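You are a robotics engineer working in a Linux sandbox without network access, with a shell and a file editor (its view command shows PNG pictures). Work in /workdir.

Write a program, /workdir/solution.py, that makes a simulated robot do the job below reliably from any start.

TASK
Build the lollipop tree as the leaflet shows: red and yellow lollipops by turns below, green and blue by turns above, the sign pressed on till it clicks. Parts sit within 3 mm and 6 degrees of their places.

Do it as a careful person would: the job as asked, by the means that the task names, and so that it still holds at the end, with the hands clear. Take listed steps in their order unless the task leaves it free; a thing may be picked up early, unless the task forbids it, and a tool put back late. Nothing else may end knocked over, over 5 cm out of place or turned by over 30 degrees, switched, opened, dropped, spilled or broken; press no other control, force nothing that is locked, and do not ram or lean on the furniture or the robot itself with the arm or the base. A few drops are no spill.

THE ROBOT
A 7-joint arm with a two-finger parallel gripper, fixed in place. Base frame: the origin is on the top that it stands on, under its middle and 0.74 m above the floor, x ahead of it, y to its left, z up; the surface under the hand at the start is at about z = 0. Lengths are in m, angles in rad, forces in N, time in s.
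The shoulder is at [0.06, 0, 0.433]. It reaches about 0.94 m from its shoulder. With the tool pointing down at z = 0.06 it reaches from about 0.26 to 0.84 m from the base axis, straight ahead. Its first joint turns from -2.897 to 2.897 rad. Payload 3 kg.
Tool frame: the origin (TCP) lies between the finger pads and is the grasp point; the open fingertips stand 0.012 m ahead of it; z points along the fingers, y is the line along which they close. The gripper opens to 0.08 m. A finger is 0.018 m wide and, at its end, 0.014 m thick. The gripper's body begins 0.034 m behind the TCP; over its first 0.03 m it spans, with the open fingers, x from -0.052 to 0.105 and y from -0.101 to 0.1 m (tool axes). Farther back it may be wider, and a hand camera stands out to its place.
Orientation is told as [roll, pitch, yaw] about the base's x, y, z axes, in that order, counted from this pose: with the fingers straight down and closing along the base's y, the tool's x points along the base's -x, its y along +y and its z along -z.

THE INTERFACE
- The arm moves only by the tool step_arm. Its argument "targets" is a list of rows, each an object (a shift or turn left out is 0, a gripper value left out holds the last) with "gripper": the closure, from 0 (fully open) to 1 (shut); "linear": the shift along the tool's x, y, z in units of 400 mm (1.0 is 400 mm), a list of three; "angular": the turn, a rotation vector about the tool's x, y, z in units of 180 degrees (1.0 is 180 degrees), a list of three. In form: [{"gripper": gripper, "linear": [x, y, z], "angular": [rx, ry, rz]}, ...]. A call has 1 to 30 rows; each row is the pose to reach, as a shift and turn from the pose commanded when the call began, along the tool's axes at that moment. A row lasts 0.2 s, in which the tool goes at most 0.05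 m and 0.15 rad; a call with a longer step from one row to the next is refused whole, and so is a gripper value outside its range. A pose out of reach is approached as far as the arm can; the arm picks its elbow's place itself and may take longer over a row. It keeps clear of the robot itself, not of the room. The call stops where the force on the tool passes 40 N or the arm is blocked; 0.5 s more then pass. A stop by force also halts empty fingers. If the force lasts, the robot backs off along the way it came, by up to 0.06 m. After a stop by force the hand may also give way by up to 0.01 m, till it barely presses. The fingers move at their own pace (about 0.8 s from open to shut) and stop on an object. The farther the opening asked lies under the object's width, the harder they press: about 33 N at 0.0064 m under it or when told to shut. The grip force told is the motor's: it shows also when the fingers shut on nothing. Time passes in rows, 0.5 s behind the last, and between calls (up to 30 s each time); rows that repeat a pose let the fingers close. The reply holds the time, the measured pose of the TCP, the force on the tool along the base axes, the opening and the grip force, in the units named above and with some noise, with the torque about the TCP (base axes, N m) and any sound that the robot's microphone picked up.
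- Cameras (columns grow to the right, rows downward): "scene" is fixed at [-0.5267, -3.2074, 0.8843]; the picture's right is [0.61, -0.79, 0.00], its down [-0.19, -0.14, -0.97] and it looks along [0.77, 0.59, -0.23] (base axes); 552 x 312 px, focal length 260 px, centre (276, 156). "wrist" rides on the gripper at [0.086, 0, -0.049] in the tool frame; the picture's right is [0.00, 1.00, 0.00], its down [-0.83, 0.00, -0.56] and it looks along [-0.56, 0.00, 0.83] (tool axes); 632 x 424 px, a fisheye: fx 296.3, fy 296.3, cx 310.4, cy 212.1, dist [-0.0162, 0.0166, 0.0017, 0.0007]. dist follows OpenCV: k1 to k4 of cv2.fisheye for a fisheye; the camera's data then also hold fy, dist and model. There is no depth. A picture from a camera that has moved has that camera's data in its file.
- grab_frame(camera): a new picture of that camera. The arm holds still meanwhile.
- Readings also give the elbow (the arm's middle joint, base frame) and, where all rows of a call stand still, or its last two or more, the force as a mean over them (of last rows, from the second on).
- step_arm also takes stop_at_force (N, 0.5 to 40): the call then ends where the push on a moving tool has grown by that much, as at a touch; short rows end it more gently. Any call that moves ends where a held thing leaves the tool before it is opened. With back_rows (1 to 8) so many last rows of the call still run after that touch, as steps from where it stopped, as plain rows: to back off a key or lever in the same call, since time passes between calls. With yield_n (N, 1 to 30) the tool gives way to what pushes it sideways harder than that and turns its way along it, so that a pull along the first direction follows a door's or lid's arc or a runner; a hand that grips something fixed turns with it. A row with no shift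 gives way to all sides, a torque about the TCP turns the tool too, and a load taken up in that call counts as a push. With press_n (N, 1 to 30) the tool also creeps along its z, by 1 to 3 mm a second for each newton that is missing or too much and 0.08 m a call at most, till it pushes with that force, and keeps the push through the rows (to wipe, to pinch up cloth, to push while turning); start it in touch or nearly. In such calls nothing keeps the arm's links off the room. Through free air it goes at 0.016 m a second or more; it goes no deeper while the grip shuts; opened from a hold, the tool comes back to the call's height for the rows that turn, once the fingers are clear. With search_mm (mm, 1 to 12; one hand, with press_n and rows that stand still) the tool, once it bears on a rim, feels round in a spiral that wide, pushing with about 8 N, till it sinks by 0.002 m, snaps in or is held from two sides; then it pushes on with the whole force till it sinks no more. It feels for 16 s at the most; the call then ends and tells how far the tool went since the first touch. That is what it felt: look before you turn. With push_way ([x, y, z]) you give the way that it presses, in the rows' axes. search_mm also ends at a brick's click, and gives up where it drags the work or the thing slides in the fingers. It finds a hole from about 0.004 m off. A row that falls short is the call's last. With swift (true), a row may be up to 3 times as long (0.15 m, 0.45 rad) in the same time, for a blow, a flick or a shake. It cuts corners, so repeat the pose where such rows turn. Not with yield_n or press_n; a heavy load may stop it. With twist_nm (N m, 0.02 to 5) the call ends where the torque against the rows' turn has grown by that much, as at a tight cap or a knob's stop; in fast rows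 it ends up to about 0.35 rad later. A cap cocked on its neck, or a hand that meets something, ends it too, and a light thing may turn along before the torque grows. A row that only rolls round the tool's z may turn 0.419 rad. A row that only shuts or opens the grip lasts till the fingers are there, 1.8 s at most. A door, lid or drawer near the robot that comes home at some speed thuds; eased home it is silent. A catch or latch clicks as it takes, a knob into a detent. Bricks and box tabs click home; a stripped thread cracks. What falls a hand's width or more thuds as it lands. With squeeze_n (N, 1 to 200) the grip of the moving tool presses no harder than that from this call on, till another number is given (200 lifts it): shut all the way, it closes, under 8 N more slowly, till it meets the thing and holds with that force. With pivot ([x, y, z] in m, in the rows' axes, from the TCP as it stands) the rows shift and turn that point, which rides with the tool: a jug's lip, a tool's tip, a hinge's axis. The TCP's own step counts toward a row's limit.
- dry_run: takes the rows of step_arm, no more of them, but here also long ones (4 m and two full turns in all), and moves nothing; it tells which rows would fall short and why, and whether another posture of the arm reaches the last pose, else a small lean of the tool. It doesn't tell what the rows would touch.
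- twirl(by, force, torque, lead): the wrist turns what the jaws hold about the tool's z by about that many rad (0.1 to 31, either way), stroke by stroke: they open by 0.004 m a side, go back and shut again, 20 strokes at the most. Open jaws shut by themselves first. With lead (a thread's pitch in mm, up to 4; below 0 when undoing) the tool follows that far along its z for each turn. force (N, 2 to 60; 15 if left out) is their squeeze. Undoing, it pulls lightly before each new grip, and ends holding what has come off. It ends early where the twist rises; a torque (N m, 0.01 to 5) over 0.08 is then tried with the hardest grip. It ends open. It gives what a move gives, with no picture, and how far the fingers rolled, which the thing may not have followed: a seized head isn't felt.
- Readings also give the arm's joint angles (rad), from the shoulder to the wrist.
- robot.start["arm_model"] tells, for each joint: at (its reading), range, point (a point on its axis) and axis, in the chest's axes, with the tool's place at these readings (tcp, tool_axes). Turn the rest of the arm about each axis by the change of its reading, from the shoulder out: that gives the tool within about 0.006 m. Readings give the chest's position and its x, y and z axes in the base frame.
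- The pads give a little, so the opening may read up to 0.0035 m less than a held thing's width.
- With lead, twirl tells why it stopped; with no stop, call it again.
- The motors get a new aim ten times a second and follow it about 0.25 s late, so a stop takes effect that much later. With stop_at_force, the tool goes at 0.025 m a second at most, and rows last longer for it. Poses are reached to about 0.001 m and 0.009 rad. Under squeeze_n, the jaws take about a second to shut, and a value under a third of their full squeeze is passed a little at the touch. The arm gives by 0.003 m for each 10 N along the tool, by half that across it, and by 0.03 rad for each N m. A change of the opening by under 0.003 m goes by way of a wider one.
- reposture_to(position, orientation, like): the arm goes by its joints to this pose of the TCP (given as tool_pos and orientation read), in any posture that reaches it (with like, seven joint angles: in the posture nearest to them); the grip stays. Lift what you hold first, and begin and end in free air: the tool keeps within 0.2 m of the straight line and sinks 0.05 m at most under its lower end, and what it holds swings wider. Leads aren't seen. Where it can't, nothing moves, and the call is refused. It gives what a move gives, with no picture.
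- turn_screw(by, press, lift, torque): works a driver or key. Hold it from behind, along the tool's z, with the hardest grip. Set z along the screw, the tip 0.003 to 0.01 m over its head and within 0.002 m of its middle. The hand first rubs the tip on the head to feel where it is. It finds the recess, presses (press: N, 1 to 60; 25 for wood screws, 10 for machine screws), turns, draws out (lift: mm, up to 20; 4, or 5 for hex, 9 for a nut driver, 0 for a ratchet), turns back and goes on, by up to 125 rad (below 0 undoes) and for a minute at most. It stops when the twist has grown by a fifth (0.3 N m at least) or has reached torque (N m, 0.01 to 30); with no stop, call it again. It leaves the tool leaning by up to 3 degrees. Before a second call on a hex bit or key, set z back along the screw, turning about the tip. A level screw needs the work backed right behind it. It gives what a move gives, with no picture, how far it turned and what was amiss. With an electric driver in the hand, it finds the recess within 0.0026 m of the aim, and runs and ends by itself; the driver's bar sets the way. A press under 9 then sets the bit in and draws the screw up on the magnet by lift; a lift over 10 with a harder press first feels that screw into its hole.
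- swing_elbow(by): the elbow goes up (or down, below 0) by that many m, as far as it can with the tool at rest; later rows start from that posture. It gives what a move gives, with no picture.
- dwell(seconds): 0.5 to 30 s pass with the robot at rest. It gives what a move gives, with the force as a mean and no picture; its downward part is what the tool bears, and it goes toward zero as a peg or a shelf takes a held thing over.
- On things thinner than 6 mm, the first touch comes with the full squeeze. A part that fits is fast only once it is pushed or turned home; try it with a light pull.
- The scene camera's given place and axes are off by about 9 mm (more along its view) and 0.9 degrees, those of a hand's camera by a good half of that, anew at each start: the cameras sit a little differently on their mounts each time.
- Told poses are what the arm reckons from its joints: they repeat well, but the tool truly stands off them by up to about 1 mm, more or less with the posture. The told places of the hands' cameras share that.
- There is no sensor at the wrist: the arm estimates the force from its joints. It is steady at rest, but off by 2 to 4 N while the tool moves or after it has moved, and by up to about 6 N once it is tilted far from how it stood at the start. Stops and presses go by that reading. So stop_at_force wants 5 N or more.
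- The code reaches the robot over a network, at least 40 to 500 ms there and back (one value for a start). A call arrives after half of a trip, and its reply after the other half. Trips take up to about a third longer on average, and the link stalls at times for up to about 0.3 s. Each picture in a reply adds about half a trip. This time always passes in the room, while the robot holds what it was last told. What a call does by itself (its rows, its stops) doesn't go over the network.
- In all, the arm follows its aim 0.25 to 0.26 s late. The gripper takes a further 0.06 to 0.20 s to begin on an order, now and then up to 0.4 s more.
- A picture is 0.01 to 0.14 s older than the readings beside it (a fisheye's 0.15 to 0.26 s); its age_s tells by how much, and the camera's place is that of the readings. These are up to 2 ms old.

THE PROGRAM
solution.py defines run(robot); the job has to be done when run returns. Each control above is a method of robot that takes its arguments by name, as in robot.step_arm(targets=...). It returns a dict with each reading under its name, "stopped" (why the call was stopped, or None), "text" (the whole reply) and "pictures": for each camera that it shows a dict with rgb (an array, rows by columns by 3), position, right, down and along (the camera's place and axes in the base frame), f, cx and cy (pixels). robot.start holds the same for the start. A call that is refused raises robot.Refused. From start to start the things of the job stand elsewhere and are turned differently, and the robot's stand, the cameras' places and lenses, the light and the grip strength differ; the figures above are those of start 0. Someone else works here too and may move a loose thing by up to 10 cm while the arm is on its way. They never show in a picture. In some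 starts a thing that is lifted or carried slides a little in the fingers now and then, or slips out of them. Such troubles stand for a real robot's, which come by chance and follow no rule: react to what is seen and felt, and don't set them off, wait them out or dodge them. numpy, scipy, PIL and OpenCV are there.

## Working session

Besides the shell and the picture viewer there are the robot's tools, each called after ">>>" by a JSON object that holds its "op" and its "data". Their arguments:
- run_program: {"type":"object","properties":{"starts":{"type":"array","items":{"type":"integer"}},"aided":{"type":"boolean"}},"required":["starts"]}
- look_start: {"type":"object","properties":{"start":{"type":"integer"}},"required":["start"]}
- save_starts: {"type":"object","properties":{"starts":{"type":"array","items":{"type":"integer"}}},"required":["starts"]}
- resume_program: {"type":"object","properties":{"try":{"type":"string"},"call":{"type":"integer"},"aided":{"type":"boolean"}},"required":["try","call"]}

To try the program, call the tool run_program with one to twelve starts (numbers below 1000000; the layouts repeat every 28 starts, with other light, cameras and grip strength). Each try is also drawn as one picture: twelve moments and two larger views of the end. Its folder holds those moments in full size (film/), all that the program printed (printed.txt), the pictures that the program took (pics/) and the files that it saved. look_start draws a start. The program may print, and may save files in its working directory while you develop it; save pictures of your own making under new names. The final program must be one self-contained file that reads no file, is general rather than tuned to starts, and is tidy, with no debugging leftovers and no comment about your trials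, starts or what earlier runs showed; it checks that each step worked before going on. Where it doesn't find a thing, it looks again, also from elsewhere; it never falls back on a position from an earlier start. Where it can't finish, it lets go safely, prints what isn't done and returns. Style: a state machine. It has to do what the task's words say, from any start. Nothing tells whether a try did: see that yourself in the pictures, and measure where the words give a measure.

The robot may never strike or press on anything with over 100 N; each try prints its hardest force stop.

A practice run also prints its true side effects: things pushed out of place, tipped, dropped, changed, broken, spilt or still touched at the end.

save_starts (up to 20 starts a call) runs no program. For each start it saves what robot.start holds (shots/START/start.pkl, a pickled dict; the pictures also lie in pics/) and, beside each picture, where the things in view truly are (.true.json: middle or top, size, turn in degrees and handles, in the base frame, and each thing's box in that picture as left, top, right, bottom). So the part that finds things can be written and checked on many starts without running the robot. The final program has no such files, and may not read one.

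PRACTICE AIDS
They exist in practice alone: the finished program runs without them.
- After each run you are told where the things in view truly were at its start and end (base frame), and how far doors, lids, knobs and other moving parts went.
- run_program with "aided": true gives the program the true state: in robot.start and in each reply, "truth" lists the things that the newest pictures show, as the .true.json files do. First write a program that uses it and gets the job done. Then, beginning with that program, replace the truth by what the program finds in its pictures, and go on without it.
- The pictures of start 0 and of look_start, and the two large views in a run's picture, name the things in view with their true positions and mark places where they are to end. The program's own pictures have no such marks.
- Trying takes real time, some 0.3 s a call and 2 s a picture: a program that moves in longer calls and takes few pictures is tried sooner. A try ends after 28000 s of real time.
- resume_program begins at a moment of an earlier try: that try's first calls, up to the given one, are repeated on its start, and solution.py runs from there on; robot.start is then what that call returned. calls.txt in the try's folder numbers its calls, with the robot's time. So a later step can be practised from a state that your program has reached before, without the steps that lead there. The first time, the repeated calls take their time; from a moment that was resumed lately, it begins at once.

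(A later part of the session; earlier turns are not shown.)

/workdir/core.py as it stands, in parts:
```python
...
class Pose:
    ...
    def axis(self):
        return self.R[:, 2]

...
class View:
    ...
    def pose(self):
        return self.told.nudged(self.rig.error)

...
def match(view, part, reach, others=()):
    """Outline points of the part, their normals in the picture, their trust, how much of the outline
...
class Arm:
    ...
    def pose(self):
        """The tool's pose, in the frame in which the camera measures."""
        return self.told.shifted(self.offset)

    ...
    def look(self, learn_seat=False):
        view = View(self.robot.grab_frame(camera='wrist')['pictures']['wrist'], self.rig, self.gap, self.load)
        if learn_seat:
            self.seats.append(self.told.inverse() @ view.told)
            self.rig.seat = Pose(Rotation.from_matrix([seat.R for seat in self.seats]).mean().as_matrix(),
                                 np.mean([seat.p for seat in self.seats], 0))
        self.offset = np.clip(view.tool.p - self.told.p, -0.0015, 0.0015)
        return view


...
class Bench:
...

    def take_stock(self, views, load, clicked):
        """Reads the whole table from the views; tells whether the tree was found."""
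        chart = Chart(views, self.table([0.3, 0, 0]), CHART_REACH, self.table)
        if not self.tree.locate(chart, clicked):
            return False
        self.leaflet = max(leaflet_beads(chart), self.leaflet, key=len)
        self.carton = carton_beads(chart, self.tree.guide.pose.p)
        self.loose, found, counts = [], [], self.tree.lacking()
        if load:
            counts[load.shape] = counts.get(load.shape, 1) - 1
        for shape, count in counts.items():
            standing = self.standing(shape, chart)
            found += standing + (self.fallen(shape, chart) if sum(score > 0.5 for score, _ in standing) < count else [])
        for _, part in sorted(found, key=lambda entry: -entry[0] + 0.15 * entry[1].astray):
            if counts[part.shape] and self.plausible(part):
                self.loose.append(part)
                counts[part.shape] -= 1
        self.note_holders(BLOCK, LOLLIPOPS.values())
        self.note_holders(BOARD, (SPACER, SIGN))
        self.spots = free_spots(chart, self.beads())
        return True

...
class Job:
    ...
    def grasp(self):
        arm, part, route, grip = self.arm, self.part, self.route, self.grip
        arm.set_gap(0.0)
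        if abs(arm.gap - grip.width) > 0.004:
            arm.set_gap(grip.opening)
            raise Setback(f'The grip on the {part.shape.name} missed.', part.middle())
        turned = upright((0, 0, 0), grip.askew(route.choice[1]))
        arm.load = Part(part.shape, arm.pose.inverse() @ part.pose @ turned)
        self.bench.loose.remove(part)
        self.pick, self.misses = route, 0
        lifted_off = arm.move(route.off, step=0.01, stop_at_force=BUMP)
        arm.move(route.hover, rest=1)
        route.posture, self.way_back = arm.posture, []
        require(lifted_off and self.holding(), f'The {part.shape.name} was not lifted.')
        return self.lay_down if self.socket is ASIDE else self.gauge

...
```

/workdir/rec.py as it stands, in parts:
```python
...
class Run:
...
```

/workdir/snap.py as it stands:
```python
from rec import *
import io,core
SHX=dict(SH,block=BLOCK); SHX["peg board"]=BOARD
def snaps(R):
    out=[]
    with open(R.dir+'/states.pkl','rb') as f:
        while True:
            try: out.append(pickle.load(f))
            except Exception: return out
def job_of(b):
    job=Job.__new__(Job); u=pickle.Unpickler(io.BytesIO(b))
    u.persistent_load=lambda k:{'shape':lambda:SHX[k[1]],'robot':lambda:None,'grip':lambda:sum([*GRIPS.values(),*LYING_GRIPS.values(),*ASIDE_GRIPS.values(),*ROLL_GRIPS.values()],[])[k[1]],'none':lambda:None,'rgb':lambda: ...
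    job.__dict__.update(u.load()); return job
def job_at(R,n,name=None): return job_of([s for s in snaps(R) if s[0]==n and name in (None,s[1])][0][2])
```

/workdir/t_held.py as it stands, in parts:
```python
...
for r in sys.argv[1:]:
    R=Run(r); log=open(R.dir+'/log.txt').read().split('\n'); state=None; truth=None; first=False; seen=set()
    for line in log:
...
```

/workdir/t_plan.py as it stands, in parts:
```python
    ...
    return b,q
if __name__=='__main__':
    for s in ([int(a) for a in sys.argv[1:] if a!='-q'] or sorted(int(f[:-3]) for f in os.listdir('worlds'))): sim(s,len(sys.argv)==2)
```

>>> {"op": "run_program", "data": {"starts": [3,14,27,5,9,20], "aided": true}}

```text
start 3: the program ran to its end; ended at 2792 s after 1454 calls; force stops 0; side effects: none; picture: runs/026_start3/film.png
truly, at the start (base frame, m): tree foot middle [0.548, -0.159, 0.093], turned 117.0 degrees; large lollipop middle [0.672, -0.448, 0.055], turned 151.0 degrees; large lollipop middle [0.252, -0.054, 0.055], turned 148.0 degrees; large lollipop middle [0.606, -0.469, 0.055], turned -129.0 degrees; large lollipop middle [0.588, -0.402, 0.055], turned -9.0 degrees; large lollipop middle [0.267, -0.098, 0.055], turned -12.0 degrees; large lollipop middle [0.648, -0.492, 0.055], turned 71.0 degrees; large tier middle [0.75, -0.266, 0.017], turned 129.0 degrees; large lollipop middle [0.238, -0.007, 0.055], turned 108.0 degrees; large lollipop middle [0.63, -0.426, 0.055], turned -169.0 degrees; large lollipop middle [0.564, -0.446, 0.055], turned -129.0 degrees; small tier middle [0.44, 0.028, 0.017], turned 149.0 degrees; spacer tube middle [0.398, 0.154, 0.034], turned 129.0 degrees; swirl sign middle [0.353, 0.208, 0.051], turned -171.0 degrees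; peg board middle [0.376, 0.181, 0.013], turned 129.0 degrees; lollipop block middle [0.229, -0.06, 0.015], turned 108.0 degrees
truly, at the end (base frame, m): tree foot middle [0.548, -0.159, 0.093], turned 117.0 degrees; large lollipop middle [0.565, -0.232, 0.094], turned 91.0 degrees; large lollipop middle [0.508, -0.223, 0.094], turned 47.0 degrees; large lollipop middle [0.505, -0.375, 0.01], turned 58.0 degrees; large tier middle [0.548, -0.158, 0.057], turned 14.0 degrees; large lollipop middle [0.631, -0.424, 0.055], turned -170.0 degrees; large lollipop middle [0.564, -0.446, 0.055], turned -129.0 degrees; small tier middle [0.548, -0.158, 0.135], turned -25.0 degrees; lollipop block middle [0.618, -0.447, 0.015], turned 151.0 degrees; leaflet middle [0.272, -0.423, 0.133], turned 133.0 degrees; large lollipop carton middle [0.538, -0.749, 0.05], turned 131.0 degrees; lollipop block middle [0.229, -0.06, 0.015], turned 108.0 degrees
The way to the tree was cut short.
The small tier has slipped out of the fingers.
The way to the tree was cut short.
The small tier has slipped out of the fingers.
The way to the tree was cut short.
The small tier has slipped out of the fingers.
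The way to the tree was cut short.
The yellow lollipop has slipped out of the fingers.
The part has left the fingers.
The red lollipop has slipped out of the fingers.
The red lollipop is not where it was.
The red lollipop is not clearly seen in the fingers.
The red lollipop is not clearly seen in the fingers.
The red lollipop is not clearly seen in the fingers.
The red lollipop is not clearly seen in the fingers.
The stick did not meet the bottom of its socket.
The way to the tree was cut short.
The yellow lollipop has slipped out of the fingers.
The yellow lollipop was not lifted.
The yellow lollipop has slipped out of the fingers.
The yellow lollipop is not where it was.
, in refind
    other, better = best_fit(shape, poses, views, others, spread)
                    ~~~~~~~~^^^^^^^^^^^^^^^^^^^^^^^^^^^^^^^^^^^^^
  File "solution.py", line 2140, in best_fit
    p, s = bf(shape, poses, views, *a, **k)
           ~~^^^^^^^^^^^^^^^^^^^^^^^^^^^^^^
  File "solution.py", line 730, in best_fit
    best = parts[0] if len(parts) == 1 else max(parts, key=lambda part: evidence(part, views, others, 1.5 * within))
                                            ~~~^^^^^^^^^^^^^^^^^^^^^^^^^^^^^^^^^^^^^^^^^^^^^^^^^^^^^^^^^^^^^^^^^^^^^
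ValueError: max() iterable argument is empty

calls 1454 clock 2792.0 real 3441

start 14: the program ran to its end; ended at 1846 s after 1017 calls; force stops 0; side effects: none; picture: runs/026_start14/film.png
truly, at the start (base frame, m): tree foot middle [0.547, -0.183, 0.093], turned 140.0 degrees; large lollipop middle [0.595, -0.473, 0.055], turned 112.0 degrees; large lollipop middle [0.319, 0.012, 0.055], turned -177.0 degrees; large lollipop middle [0.531, -0.447, 0.055], turned -168.0 degrees; large lollipop middle [0.327, -0.056, 0.055], turned -97.0 degrees; large lollipop middle [0.251, 0.002, 0.055], turned -57.0 degrees; large lollipop middle [0.56, -0.384, 0.055], turned -48.0 degrees; large lollipop middle [0.357, -0.016, 0.055], turned 23.0 degrees; large lollipop middle [0.548, -0.491, 0.055], turned 32.0 degrees; large tier middle [0.723, -0.275, 0.017], turned 118.0 degrees; large lollipop middle [0.281, 0.042, 0.055], turned 143.0 degrees; large lollipop middle [0.577, -0.429, 0.055], turned 152.0 degrees; large lollipop middle [0.513, -0.402, 0.055], turned -168.0 degrees; large lollipop middle [0.289, -0.027, 0.055], turned -97.0 degrees; small tier middle [0.48, 0.009, 0.017], turned 120.0 degrees; spacer tube middle [0.429, 0.15, 0.034], turned 131.0 degrees
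truly, at the end (base frame, m): tree foot middle [0.547, -0.183, 0.093], turned 140.0 degrees; large lollipop middle [0.49, -0.134, 0.093], turned 110.0 degrees; large lollipop middle [0.552, -0.258, 0.094], turned 133.0 degrees; large lollipop middle [0.498, -0.24, 0.094], turned -29.0 degrees; large lollipop middle [0.472, -0.188, 0.093], turned -140.0 degrees; large lollipop middle [0.503, -0.002, 0.01], turned 67.0 degrees; large lollipop middle [0.457, -0.45, 0.028], turned 20.0 degrees; large tier middle [0.547, -0.183, 0.057], turned 49.0 degrees; large lollipop middle [0.577, -0.428, 0.055], turned 152.0 degrees; large lollipop middle [0.513, -0.402, 0.055], turned -168.0 degrees; small tier middle [0.547, -0.183, 0.135], turned 50.0 degrees; spacer tube middle [0.547, -0.183, 0.096], turned 116.0 degrees; swirl sign middle [0.547, -0.183, 0.208], turned 139.0 degrees; lollipop block middle [0.305, -0.007, 0.015], turned 143.0 degrees; peg board middle [0.406, 0.176, 0.013], turned 131.0 degrees; lollipop block middle [0.554, -0.437, 0.015], turned 112.0 degrees
The large tier was not lifted.
The large tier has slipped out of the fingers.
The way to the tree was cut short.
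The small tier has slipped out of the fingers.
The way to the tree was cut short.
The yellow lollipop has slipped out of the fingers.
The yellow lollipop was not lifted.
The yellow lollipop has slipped out of the fingers.
The red lollipop was not lifted.
The red lollipop has slipped out of the fingers.
The red lollipop was not lifted.
The red lollipop has slipped out of the fingers.
The part has left the fingers.
The red lollipop has slipped out of the fingers.
The hand did not get through.
The hand did not get through.
The way to the tree was cut short.
The red lollipop has slipped out of the fingers.
The stick did not meet the bottom of its socket.
, in refind
    other, better = best_fit(shape, poses, views, others, spread)
                    ~~~~~~~~^^^^^^^^^^^^^^^^^^^^^^^^^^^^^^^^^^^^^
  File "solution.py", line 2140, in best_fit
    p, s = bf(shape, poses, views, *a, **k)
           ~~^^^^^^^^^^^^^^^^^^^^^^^^^^^^^^
  File "solution.py", line 730, in best_fit
    best = parts[0] if len(parts) == 1 else max(parts, key=lambda part: evidence(part, views, others, 1.5 * within))
                                            ~~~^^^^^^^^^^^^^^^^^^^^^^^^^^^^^^^^^^^^^^^^^^^^^^^^^^^^^^^^^^^^^^^^^^^^^
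ValueError: max() iterable argument is empty

calls 1017 clock 1845.7 real 2606

start 27: the program ran to its end; ended at 1512 s after 770 calls; force stops 0; side effects: none; picture: runs/026_start27/film.png
truly, at the start (base frame, m): tree foot middle [0.505, 0.068, 0.093], turned -23.0 degrees; large lollipop middle [0.27, 0.119, 0.055], turned 7.0 degrees; large lollipop middle [0.716, 0.123, 0.055], turned 34.0 degrees; large lollipop middle [0.312, 0.174, 0.055], turned 87.0 degrees; large lollipop middle [0.673, 0.177, 0.055], turned 114.0 degrees; large lollipop middle [0.365, 0.129, 0.055], turned -153.0 degrees; large lollipop middle [0.669, 0.127, 0.055], turned -126.0 degrees; large lollipop middle [0.264, 0.168, 0.055], turned -73.0 degrees; large tier middle [0.292, -0.037, 0.017], turned 28.0 degrees; large lollipop middle [0.764, 0.117, 0.055], turned -6.0 degrees; large lollipop middle [0.316, 0.125, 0.055], turned 47.0 degrees; large lollipop middle [0.359, 0.179, 0.055], turned 87.0 degrees; large lollipop middle [0.721, 0.172, 0.055], turned 114.0 degrees; small tier middle [0.742, -0.045, 0.017], turned 25.0 degrees; spacer tube middle [0.87, 0.028, 0.034], turned -31.0 degrees; swirl sign middle [0.93, -0.008, 0.051], turned 29.0 degrees
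truly, at the end (base frame, m): tree foot middle [0.505, 0.068, 0.093], turned -23.0 degrees; large lollipop middle [0.27, 0.119, 0.055], turned 7.0 degrees; large lollipop middle [0.716, 0.123, 0.055], turned 34.0 degrees; large lollipop middle [0.312, 0.174, 0.055], turned 87.0 degrees; large lollipop middle [0.673, 0.177, 0.055], turned 114.0 degrees; large lollipop middle [0.769, 0.167, 0.055], turned 154.0 degrees; large lollipop middle [0.365, 0.129, 0.055], turned -153.0 degrees; large lollipop middle [0.669, 0.127, 0.055], turned -126.0 degrees; large lollipop middle [0.264, 0.168, 0.055], turned -73.0 degrees; large tier middle [0.505, 0.068, 0.057], turned 30.0 degrees; large lollipop middle [0.764, 0.117, 0.055], turned -6.0 degrees; large lollipop middle [0.316, 0.125, 0.055], turned 47.0 degrees; large lollipop middle [0.359, 0.179, 0.055], turned 87.0 degrees; large lollipop middle [0.721, 0.172, 0.055], turned 114.0 degrees; small tier middle [0.691, 0.006, 0.017], turned -42.0 degrees; spacer tube middle [0.506, 0.068, 0.096], turned -129.0 degrees
The way to the tree was cut short.
The spacer has slipped out of the fingers.
The spacer is not where it was.
The spacer did not go onto the pole.
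The spacer did not go onto the pole.
The spacer did not go onto the pole.
The spacer did not go onto the pole.
The spacer did not go onto the pole.
The spacer did not go onto the pole.
The spacer did not go onto the pole.
The spacer has slid in the fingers.
The spacer did not go onto the pole.
The spacer did not go onto the pole.
The spacer did not go onto the pole.
The spacer did not go onto the pole.
The spacer did not go onto the pole.
The spacer did not go onto the pole.
The spacer did not go onto the pole.
The spacer is not seen in its place.
The way to the tree was cut short.
The small tier has slipped out of the fingers.
Not on the tree: 1 x small tier, 1 x sign, 4 x red lollipop, 4 x yellow lollipop, 2 x green lollipop, 2 x blue lollipop
calls 770 clock 1511.8 real 2051

start 5: the program ran to its end; ended at 953 s after 425 calls; force stops 0; side effects: none; picture: runs/026_start5/film.png
truly, at the start (base frame, m): tree foot middle [0.555, -0.125, 0.093], turned 125.0 degrees; large lollipop middle [0.719, -0.41, 0.055], turned 148.0 degrees; large lollipop middle [0.33, -0.109, 0.055], turned 167.0 degrees; large lollipop middle [0.652, -0.427, 0.055], turned -132.0 degrees; large lollipop middle [0.319, -0.176, 0.055], turned -113.0 degrees; large lollipop middle [0.262, -0.099, 0.055], turned -73.0 degrees; large lollipop middle [0.637, -0.36, 0.055], turned -12.0 degrees; large lollipop middle [0.359, -0.146, 0.055], turned 7.0 degrees; large lollipop middle [0.692, -0.453, 0.055], turned 68.0 degrees; large tier middle [0.755, -0.258, 0.017], turned 121.0 degrees; large lollipop middle [0.302, -0.069, 0.055], turned 127.0 degrees; large lollipop middle [0.678, -0.386, 0.055], turned -172.0 degrees; large lollipop middle [0.611, -0.402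, 0.055], turned -132.0 degrees; large lollipop middle [0.291, -0.138, 0.055], turned -113.0 degrees; small tier middle [0.388, 0.029, 0.017], turned 106.0 degrees; spacer tube middle [0.32, 0.14, 0.034], turned 147.0 degrees
truly, at the end (base frame, m): tree foot middle [0.555, -0.125, 0.093], turned 125.0 degrees; large lollipop middle [0.719, -0.41, 0.055], turned 148.0 degrees; large lollipop middle [0.652, -0.427, 0.055], turned -132.0 degrees; large lollipop middle [0.692, -0.453, 0.055], turned 68.0 degrees; large tier middle [0.555, -0.125, 0.057], turned 54.0 degrees; large lollipop middle [0.678, -0.387, 0.055], turned -173.0 degrees; large lollipop middle [0.611, -0.402, 0.055], turned -132.0 degrees; swirl sign middle [0.555, -0.125, 0.208], turned 100.0 degrees; lollipop block middle [0.31, -0.123, 0.015], turned 127.0 degrees
The large tier did not go onto the pole.
The small tier was not lifted.
The small tier has slipped out of the fingers.
The way to the tree was cut short.
The yellow lollipop has slipped out of the fingers.
The yellow lollipop is not where it was.
The way to the part was barred.
The way to the part was barred.
The way to the part was barred.
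The way to the part was barred.
The way to the part was barred.
The way to the part was barred.
The way to the part was barred.
The way to the part was barred.
Not on the tree: 2 x red lollipop, 2 x yellow lollipop, 2 x green lollipop, 2 x blue lollipop
calls 425 clock 953.3 real 1407

start 9: the program ran to its end; ended at 1526 s after 834 calls; force stops 0; side effects: none; picture: runs/026_start9/film.png
truly, at the start (base frame, m): tree foot middle [0.474, 0.133, 0.093], turned -9.0 degrees; large lollipop middle [0.22, 0.242, 0.055], turned -38.0 degrees; large lollipop middle [0.756, 0.211, 0.055], turned 12.0 degrees; large lollipop middle [0.289, 0.252, 0.055], turned 42.0 degrees; large lollipop middle [0.737, 0.277, 0.055], turned 92.0 degrees; large lollipop middle [0.822, 0.232, 0.055], turned 132.0 degrees; large lollipop middle [0.296, 0.183, 0.055], turned 162.0 degrees; large lollipop middle [0.714, 0.233, 0.055], turned -148.0 degrees; large lollipop middle [0.251, 0.281, 0.055], turned -118.0 degrees; large tier middle [0.286, 0.052, 0.017], turned 4.0 degrees; large lollipop middle [0.798, 0.188, 0.055], turned -28.0 degrees; large lollipop middle [0.258, 0.213, 0.055], turned 2.0 degrees; large lollipop middle [0.326, 0.222, 0.055], turned 42.0 degrees; large lollipop middle [0.779, 0.254, 0.055], turned 92.0 degrees; small tier middle [0.665, -0.003, 0.017], turned 23.0 degrees; spacer tube middle [0.819, 0.032, 0.034], turned -16.0 degrees
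truly, at the end (base frame, m): tree foot middle [0.474, 0.133, 0.093], turned -9.0 degrees; large lollipop middle [0.399, 0.139, 0.093], turned 117.0 degrees; large lollipop middle [0.391, 0.284, 0.01], turned 47.0 degrees; large lollipop middle [0.534, 0.334, 0.01], turned -93.0 degrees; large lollipop middle [0.24, 0.324, 0.01], turned -94.0 degrees; large lollipop middle [0.479, 0.207, 0.094], turned 35.0 degrees; large lollipop middle [0.416, 0.084, 0.093], turned -177.0 degrees; large lollipop middle [0.467, 0.058, 0.094], turned -106.0 degrees; large tier middle [0.474, 0.133, 0.057], turned -5.0 degrees; large lollipop middle [0.798, 0.187, 0.055], turned -28.0 degrees; large lollipop middle [0.258, 0.213, 0.055], turned 2.0 degrees; large lollipop middle [0.325, 0.221, 0.055], turned 42.0 degrees; large lollipop middle [0.779, 0.254, 0.055], turned 92.0 degrees; small tier middle [0.474, 0.133, 0.135], turned 41.0 degrees; swirl sign middle [0.474, 0.133, 0.208], turned 128.0 degrees; lollipop block middle [0.768, 0.232, 0.015], turned -28.0 degrees
The spacer was not lifted.
The spacer has slipped out of the fingers.
The hand did not get through.
The spacer has slipped out of the fingers.
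The yellow lollipop was not lifted.
The yellow lollipop has slipped out of the fingers.
The part has left the fingers.
The yellow lollipop has slipped out of the fingers.
The part has left the fingers.
The red lollipop has slipped out of the fingers.
The red lollipop is not where it was.
The way to the tree was cut short.
The red lollipop has slipped out of the fingers.
The hand did not get through.
The red lollipop has slipped out of the fingers.
The way to the tree was cut short.
The red lollipop has slipped out of the fingers.
The yellow lollipop was not lifted.
The yellow lollipop has slipped out of the fingers.
Not on the tree: 3 x red lollipop, 1 x yellow lollipop, 2 x green lollipop, 2 x blue lollipop
calls 834 clock 1526.3 real 2246

start 20: the program ran to its end; ended at 2864 s after 1447 calls; force stops 0; side effects: lt low pop5 on the floor; lt low pop8 on the floor; picture: runs/026_start20/film.png
truly, at the start (base frame, m): tree foot middle [0.482, -0.157, 0.093], turned 140.0 degrees; large lollipop middle [0.654, -0.461, 0.055], turned 168.0 degrees; large lollipop middle [0.375, -0.014, 0.055], turned 172.0 degrees; large lollipop middle [0.597, -0.5, 0.055], turned -112.0 degrees; large lollipop middle [0.371, -0.082, 0.055], turned -108.0 degrees; large lollipop middle [0.306, -0.011, 0.055], turned -68.0 degrees; large lollipop middle [0.56, -0.442, 0.055], turned 8.0 degrees; large lollipop middle [0.408, -0.048, 0.055], turned 12.0 degrees; large lollipop middle [0.644, -0.51, 0.055], turned 88.0 degrees; large tier middle [0.722, -0.276, 0.017], turned 110.0 degrees; large lollipop middle [0.343, 0.023, 0.055], turned 132.0 degrees; large lollipop middle [0.608, -0.453, 0.055], turned -152.0 degrees; large lollipop middle [0.55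, -0.491, 0.055], turned -112.0 degrees; large lollipop middle [0.339, -0.046, 0.055], turned -108.0 degrees; small tier middle [0.521, 0.022, 0.017], turned 125.0 degrees; spacer tube middle [0.389, 0.134, 0.034], turned 157.0 degrees
truly, at the end (base frame, m): tree foot middle [0.482, -0.157, 0.093], turned 140.0 degrees; large lollipop middle [0.43, -0.213, 0.093], turned -1.0 degrees; large lollipop middle [0.476, -0.082, 0.093], turned 105.0 degrees; large lollipop middle [0.425, -0.106, 0.092], turned -125.0 degrees; large lollipop middle [0.373, -0.082, 0.055], turned -103.0 degrees; large lollipop middle [0.827, 0.416, -0.73], turned -84.0 degrees; large lollipop middle [0.406, -0.162, 0.092], turned 49.0 degrees; large lollipop middle [0.401, -0.039, 0.038], turned 75.0 degrees; large tier middle [0.482, -0.157, 0.057], turned 3.0 degrees; large lollipop middle [0.714, -0.314, 0.01], turned 12.0 degrees; large lollipop middle [0.606, -0.452, 0.055], turned -152.0 degrees; large lollipop middle [0.549, -0.491, 0.055], turned -112.0 degrees; large lollipop middle [0.843, -0.386, 0.01], turned 103.0 degrees; small tier middle [0.481, -0.157, 0.136], turned 138.0 degrees; swirl sign middle [0.482, -0.157, 0.208], turned 138.0 degrees; lollipop block middle [0.358, -0.032, 0.015], turned 133.0 degrees
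The way to the tree was cut short.
The large tier has slipped out of the fingers.
The way to the tree was cut short.
The yellow lollipop has slipped out of the fingers.
The red lollipop was not lifted.
The red lollipop has slipped out of the fingers.
The part has left the fingers.
The red lollipop has slipped out of the fingers.
The yellow lollipop was not lifted.
The yellow lollipop has slipped out of the fingers.
The yellow lollipop is not where it was.
The yellow lollipop is not where it was.
The yellow lollipop is not where it was.
The way to the tree was cut short.
The red lollipop has slipped out of the fingers.
The red lollipop was not lifted.
The red lollipop has slipped out of the fingers.
The red lollipop is not where it was.
The red lollipop is not where it was.
The hand did not get through.
The hand did not get through.
The hand did not get through.
The hand did not get through.
The hand did not get through.
The hand did not get through.
The hand did not get through.
The hand did not get through.
The hand did not get through.
The red lollipop is not where it was.
The hand did not get through.
The hand did not get through.
The hand did not get through.
The hand did not get through.
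Not on the tree: 2 x red lollipop, 2 x yellow lollipop, 2 x green lollipop, 2 x blue lollipop
calls 1447 clock 2863.8 real 3900
```

```bash
cd /workdir && cat > t_rep.py <<'EOF'
from snap import *
import re
def truth_at(R,a,b):
    T={}
    for n in range(a,min(b+1,len(R.calls))):
        r=R.calls[n][2]
        if isinstance(r,dict) and R.calls[n][0]=='grab_frame':
            for t in r.get('truth',[]): T[(t['name'],tuple(np.round(t['centre'],2)))]=t
    return list(T.values())
def odd(T):
    out=[]
    for t in T:
        z=t['centre'][2]; nm=t['name']
        if nm=='large lollipop':
            if (abs(z-.055)<.002 and t['tilt']<8) or (min(abs(z-.094),abs(z-.172))<.004 and 14<t['tilt']<27): continue
        elif nm in('large tier','small tier','spacer tube','swirl sign'):
            if t['tilt']<4 and min(abs(z-x) for x in {'large tier':(.017,.057),'small tier':(.017,.135),'spacer tube':(.034,.096),'swirl sign':(.051,.208)}[nm])<.003: continue
        else: continue
        out.append(f"{nm.split()[-1 if 'lol' in nm or 'sign' in nm else 0]}{[round(x*1000) for x in t['centre']]}t{t['tilt']:.0f}")
    return out
if __name__=='__main__':
    R=Run(sys.argv[1]); lo=int(sys.argv[2]) if len(sys.argv)>2 else 0; hi=int(sys.argv[3]) if len(sys.argv)>3 else 1e9
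    S=snaps(R); n=0; sv=0; st=''; line=''
    for l in open(R.dir+'/log.txt'):
        m=re.match(r'\[(\d+)\] t=(\d+) (\w+)',l)
        if m:
            prev=st; n=int(m[1]); st=m[3]
            if st=='survey': sv=n
            if not lo<=n<=hi: continue
            if prev=='take_stock':
                b=job_of([s for s in S if s[0]==n and s[1]==st][-1][2]).bench
                print(f'[{n}] stock',len(b.loose),[f'{p.shape.name[:3]}{np.round(p.pose.p*1000).astype(int).tolist()}t{np.degrees(np.arccos(p.pose.axis[2])):.0f}' for p in b.loose if p.astray],'TRUE',odd(truth_at(R,sv,n)))
            if st in('lay_down','replan','roll','finish'): print(f'[{n}]',st)
            if prev=='check' and st=='choose': print(f'[{n}] ok')
        elif lo<=n<=hi:
            if 'DROP' in l or 'SETBACK' in l: print(f'[{n}] {st}',l.strip()[:110])
            if l.startswith('   route') and st=='choose': print(f'[{n}]',re.sub(r' \[[-\d. ]+\] [\d.]+s','',l.strip())[6:150])
EOF
python3 t_rep.py 026s5; python3 t_rep.py 026s9
```

```text
[33] stock 16 [] TRUE []
[33] large tier [755.0, -256.7, -0.0]  ( 5.93 (0.0 0.0)) 0.0
[53] thread SETBACK The large tier did not go onto the pole. | stopped in row 8: the force on the tool changed by as much 
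[70] ok
[70] spacer [318.7, 140.3, 12.0]  ( 3.32 (0.45 0.0)) 0.07
[96] ok
[96] small tier [387.3, 29.4, 0.0]  ( 2.44 (0.3 0.0)) 0.18
[106] grasp DROP small tier [386.7, 29.0, 110.1] 0
[106] grasp SETBACK The small tier was not lifted. | the held thing left the tool
[145] stock 14 [] TRUE []
[145] small tier [386.1, 29.3, 0.0]  ( 5.59 (-0.35 0.0)) 0.13
[170] ok
[170] sign [257.5, 180.2, 12.0]  ( 3.32 (0.6 0.0)) 0.45
[177] replan
[178] sign [260.8, 178.4, 12.1]  ( 3.14 (0.6 0.0)) 0.34
[204] ok
[204] red lollipop [360.5, -145.6, 89.0] (large tier 6.0) ( 6.11 (-0.3 0.0)) 0.37
[229] ok
[229] yellow lollipop [637.7, -359.2, 89.0] (large tier 5.0) ( 1.75 (-0.2 0.0)) 0.33
[246] carry DROP yellow lollipop [623.1, -322.4, 278.9] 1
[246] carry SETBACK The way to the tree was cut short. | the held thing left the tool
[284] stock 11 ['yel[546, -221, 15]t82'] TRUE ['lollipop[578, -235, 10]t81']
[284] yellow lollipop [546.4, -221.3, 15.4] aside ( 4.19 (1.55 0.7)) 2.34
[284] approach SETBACK The yellow lollipop is not where it was. |
[321] stock 11 ['yel[547, -222, 16]t80'] TRUE ['lollipop[578, -235, 10]t81']
[321] yellow lollipop [546.7, -221.6, 15.5] aside ( 1.05 (-1.85 -0.7)) 2.13
[333] lay_down
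[376] stock 11 ['yel[412, 15, 17]t80'] TRUE ['lollipop[446, 11, 10]t81']
[376] yellow lollipop [412.2, 15.1, 16.8] (large tier 5.0) ( 4.89 (1.0 0.0)) 1.53
[407] ok
[407] yellow lollipop [693.2, -452.5, 89.0] (large tier 7.0) ( 0.17 (0.0 0.0)) 0.32
[407] approach SETBACK The way to the part was barred. |
[409] stock 7 ['red[693, -495, 84]t94', 'red[718, -559, 73]t105', 'blu[836, -622, 48]t40', 'blu[932, -755, 31]t80', 'yel[1016, -972, 53]t96', 'yel[812, -646, 76]t2', 'gre[571, -339, 88]t23'] TRUE []
[409] red lollipop [693.2, -495.0, 83.9] aside ( 1.57 (-1.55 0.0)) 0.19
[409] approach SETBACK The way to the part was barred. |
[411] stock 7 ['red[745, -596, 68]t107', 'red[710, -522, 82]t96', 'blu[1002, -894, 54]t81', 'blu[795, -557, 63]t40', 'yel[849, -707, 82]t80', 'yel[813, -648, 83]t94', 'gre[583, -338, 97]t94'] TRUE []
[411] red lollipop [710.4, -522.1, 82.1] aside ( 4.89 (1.55 0.0)) 0.43
[411] approach SETBACK The way to the part was barred. |
[413] stock 6 ['red[726, -571, 72]t105', 'red[693, -495, 84]t96', 'blu[829, -630, 67]t70', 'blu[795, -557, 63]t40', 'yel[806, -649, 77]t10', 'yel[1016, -972, 53]t96'] TRUE []
[413] red lollipop [693.4, -494.9, 84.5] aside ( 1.57 (-1.55 0.0)) 0.04
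[413] approach SETBACK The way to the part was barred. |
[415] stock 6 ['red[715, -531, 82]t96', 'red[642, -412, 91]t94', 'blu[931, -757, 34]t95', 'blu[836, -622, 48]t39', 'yel[814, -644, 76]t3', 'yel[1016, -972, 53]t96'] TRUE []
[415] red lollipop [714.9, -530.5, 82.0] aside ( 1.57 (-1.85 0.0)) 0.05
[415] approach SETBACK The way to the part was barred. |
[417] stock 6 ['red[751, -591, 75]t96', 'red[711, -522, 82]t95', 'blu[932, -755, 31]t80', 'blu[835, -623, 49]t39', 'yel[813, -644, 76]t3', 'yel[981, -909, 19]t69'] TRUE []
[417] red lollipop [710.6, -522.1, 81.7] aside ( 4.71 (1.85 0.0)) 0.31
[417] approach SETBACK The way to the part was barred. |
[419] stock 6 ['red[745, -596, 68]t107', 'red[693, -495, 83]t96', 'yel[812, -648, 81]t94', 'blu[931, -756, 32]t80', 'blu[628, -314, 88]t52', 'yel[847, -694, 75]t4'] TRUE []
[419] red lollipop [692.5, -495.1, 83.2] aside ( 4.71 (1.55 0.0)) 0.04
[419] approach SETBACK The way to the part was barred. |
[421] stock 7 ['red[745, -596, 68]t107', 'blu[836, -622, 48]t39', 'red[710, -523, 83]t94', 'blu[930, -756, 31]t81', 'yel[813, -645, 76]t2', 'gre[581, -336, 96]t95'] TRUE []
[421] red lollipop [710.1, -523.3, 83.3] aside ( 1.57 (-1.85 0.0)) 0.26
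[421] approach SETBACK The way to the part was barred. |
[423] stock 7 ['red[722, -564, 65]t107', 'red[751, -591, 75]t96', 'blu[931, -756, 32]t80', 'blu[637, -325, 98]t41', 'yel[807, -648, 76]t8', 'gre[569, -341, 88]t23'] TRUE []
[423] stock 7 ['red[722, -564, 65]t107', 'red[751, -591, 75]t96', 'blu[931, -756, 32]t80', 'blu[637, -325, 98]t41', 'yel[807, -648, 76]t8', 'gre[569, -341, 88]t23'] TRUE []
[423] finish
[33] stock 16 [] TRUE []
[33] large tier [286.9, 52.4, -0.0]  ( 0.7 (-0.35 0.0)) 0.78
[60] ok
[60] spacer [821.3, 32.4, 12.0]  ( 2.09 (0.0 0.0)) 0.25
[70] grasp DROP spacer [820.4, 31.5, 131.7] 0
[70] grasp SETBACK The spacer was not lifted. | the held thing left the tool
[111] stock 15 [] TRUE []
[111] spacer [820.5, 32.6, 12.0]  ( 0.0 (0.25 0.0)) 0.0
[126] align DROP spacer [477.2, 133.5, 270.3] 0
[126] align SETBACK The hand did not get through. | the held thing left the tool
[158] stock 14 [] TRUE []
[158] small tier [666.2, -3.2, 0.0]  ( 0.7 (0.0 0.0)) 0.04
[182] ok
[182] sign [889.1, 13.1, 12.0]  ( 0.0 (0.45 0.0)) 0.36
[207] ok
[207] yellow lollipop [738.3, 278.1, 89.0] (large tier 4.0) ( 1.92 (-0.3 0.0)) 0.33
[217] grasp DROP yellow lollipop [737.0, 277.0, 182.7] 0
[217] grasp SETBACK The yellow lollipop was not lifted. | the held thing left the tool
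[258] stock 11 [] TRUE ['lollipop[534, 334, 10]t81']
[258] yellow lollipop [756.6, 210.7, 89.0] (large tier 4.0) ( 5.06 (0.0 0.0)) 0.32
[271] gauge DROP yellow lollipop [730.9, 147.6, 193.0] 4
[271] gauge SETBACK The part has left the fingers. | the held thing left the tool
[312] stock 11 ['yel[694, 153, 16]t81'] TRUE ['lollipop[722, 135, 10]t81', 'lollipop[534, 334, 10]t81']
[312] yellow lollipop [693.6, 153.0, 16.2] aside ( 4.19 (1.55 0.7)) 1.54
[325] lay_down
[366] stock 11 ['yel[653, 14, 17]t82'] TRUE ['lollipop[686, 14, 10]t81', 'lollipop[534, 334, 10]t81']
[366] yellow lollipop [652.8, 13.7, 17.1] (large tier 4.0) ( 4.54 (0.7 0.3)) 1.69
[403] ok
[403] red lollipop [714.2, 232.8, 89.0] (large tier 5.0) ( 5.76 (0.0 0.0)) 0.32
[417] gauge DROP red lollipop [721.3, 132.5, 190.2] 0
[417] gauge SETBACK The part has left the fingers. | the held thing left the tool
[460] stock 11 ['red[752, 52, 17]t81', 'yel[569, 334, 15]t77'] TRUE ['lollipop[534, 334, 10]t81', 'lollipop[742, 84, 10]t81']
[460] red lollipop [752.0, 52.0, 17.3] (large tier 5.0) ( 4.89 (0.6 0.0)) 0.87
[460] approach SETBACK The red lollipop is not where it was. |
[505] stock 10 ['red[752, 52, 16]t83'] TRUE ['lollipop[534, 334, 10]t81', 'lollipop[742, 84, 10]t81']
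[505] red lollipop [751.7, 51.6, 16.2] (large tier 5.0) ( 4.89 (1.0 0.3)) 1.4
[534] ok
[534] red lollipop [823.2, 232.2, 89.0] (large tier 3.0) ( 3.49 (-0.2 0.0)) 0.55
[549] carry DROP red lollipop [402.9, 216.3, 221.4] 0
[549] carry SETBACK The way to the tree was cut short. | the held thing left the tool
[582] stock 8 [] TRUE ['lollipop[534, 334, 10]t81', 'lollipop[240, 324, 10]t81']
[582] red lollipop [290.3, 250.2, 89.0] (large tier 3.0) ( 0.0 (-0.2 0.0)) 0.74
[596] align DROP red lollipop [405.8, 217.1, 189.8] 0
[596] align SETBACK The hand did not get through. | the held thing left the tool
[627] stock 8 ['red[359, 294, 16]t80'] TRUE ['lollipop[391, 284, 10]t81', 'lollipop[534, 334, 10]t81', 'lollipop[240, 324, 10]t81']
[627] red lollipop [221.7, 240.9, 89.0] (large tier 3.0) ( 3.32 (-0.2 0.0)) 1.65
[641] carry DROP red lollipop [413.3, 304.2, 231.7] 4
[641] carry SETBACK The way to the tree was cut short. | the held thing left the tool
[687] stock 9 ['red[359, 293, 16]t81', 'red[408, 194, 16]t69', 'red[274, 322, 19]t79'] TRUE ['lollipop[438, 181, 24]t103', 'lollipop[391, 284, 10]t81', 'lollipop[534, 334, 10]t81', 'lollipop[240, 324, 10]t81']
[687] yellow lollipop [251.2, 281.4, 89.0] (large tier 6.0) ( 1.05 (-0.2 0.0)) 0.47
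[716] ok
[716] yellow lollipop [296.0, 182.5, 89.0] (large tier 2.0) ( 3.32 (-0.2 0.0)) 1.31
[727] grasp DROP yellow lollipop [296.3, 182.5, 108.5] 0
[727] grasp SETBACK The yellow lollipop was not lifted. | stopped in row 2: the held thing left the tool; the commanded po
[760] stock 8 ['red[359, 294, 16]t81', 'red[408, 194, 16]t69', 'red[275, 323, 17]t81'] TRUE ['lollipop[438, 181, 24]t103', 'lollipop[391, 284, 10]t81', 'lollipop[534, 334, 10]t81', 'lollipop[240, 324, 10]t81']
[760] yellow lollipop [295.1, 182.2, 89.0] (large tier 2.0) ( 0.17 (0.2 0.0)) 1.53
[797] ok
[825] stock 7 ['red[359, 294, 15]t81', 'red[408, 194, 16]t109', 'red[275, 323, 17]t81'] TRUE ['lollipop[438, 181, 24]t103', 'lollipop[391, 284, 10]t81', 'lollipop[534, 334, 10]t81', 'lollipop[240, 324, 10]t81']
[834] stock 7 ['red[359, 294, 15]t81', 'red[408, 194, 16]t95', 'red[274, 323, 19]t79'] TRUE ['lollipop[438, 181, 24]t103', 'lollipop[391, 284, 10]t81', 'lollipop[534, 334, 10]t81', 'lollipop[240, 324, 10]t81']
[834] finish
```

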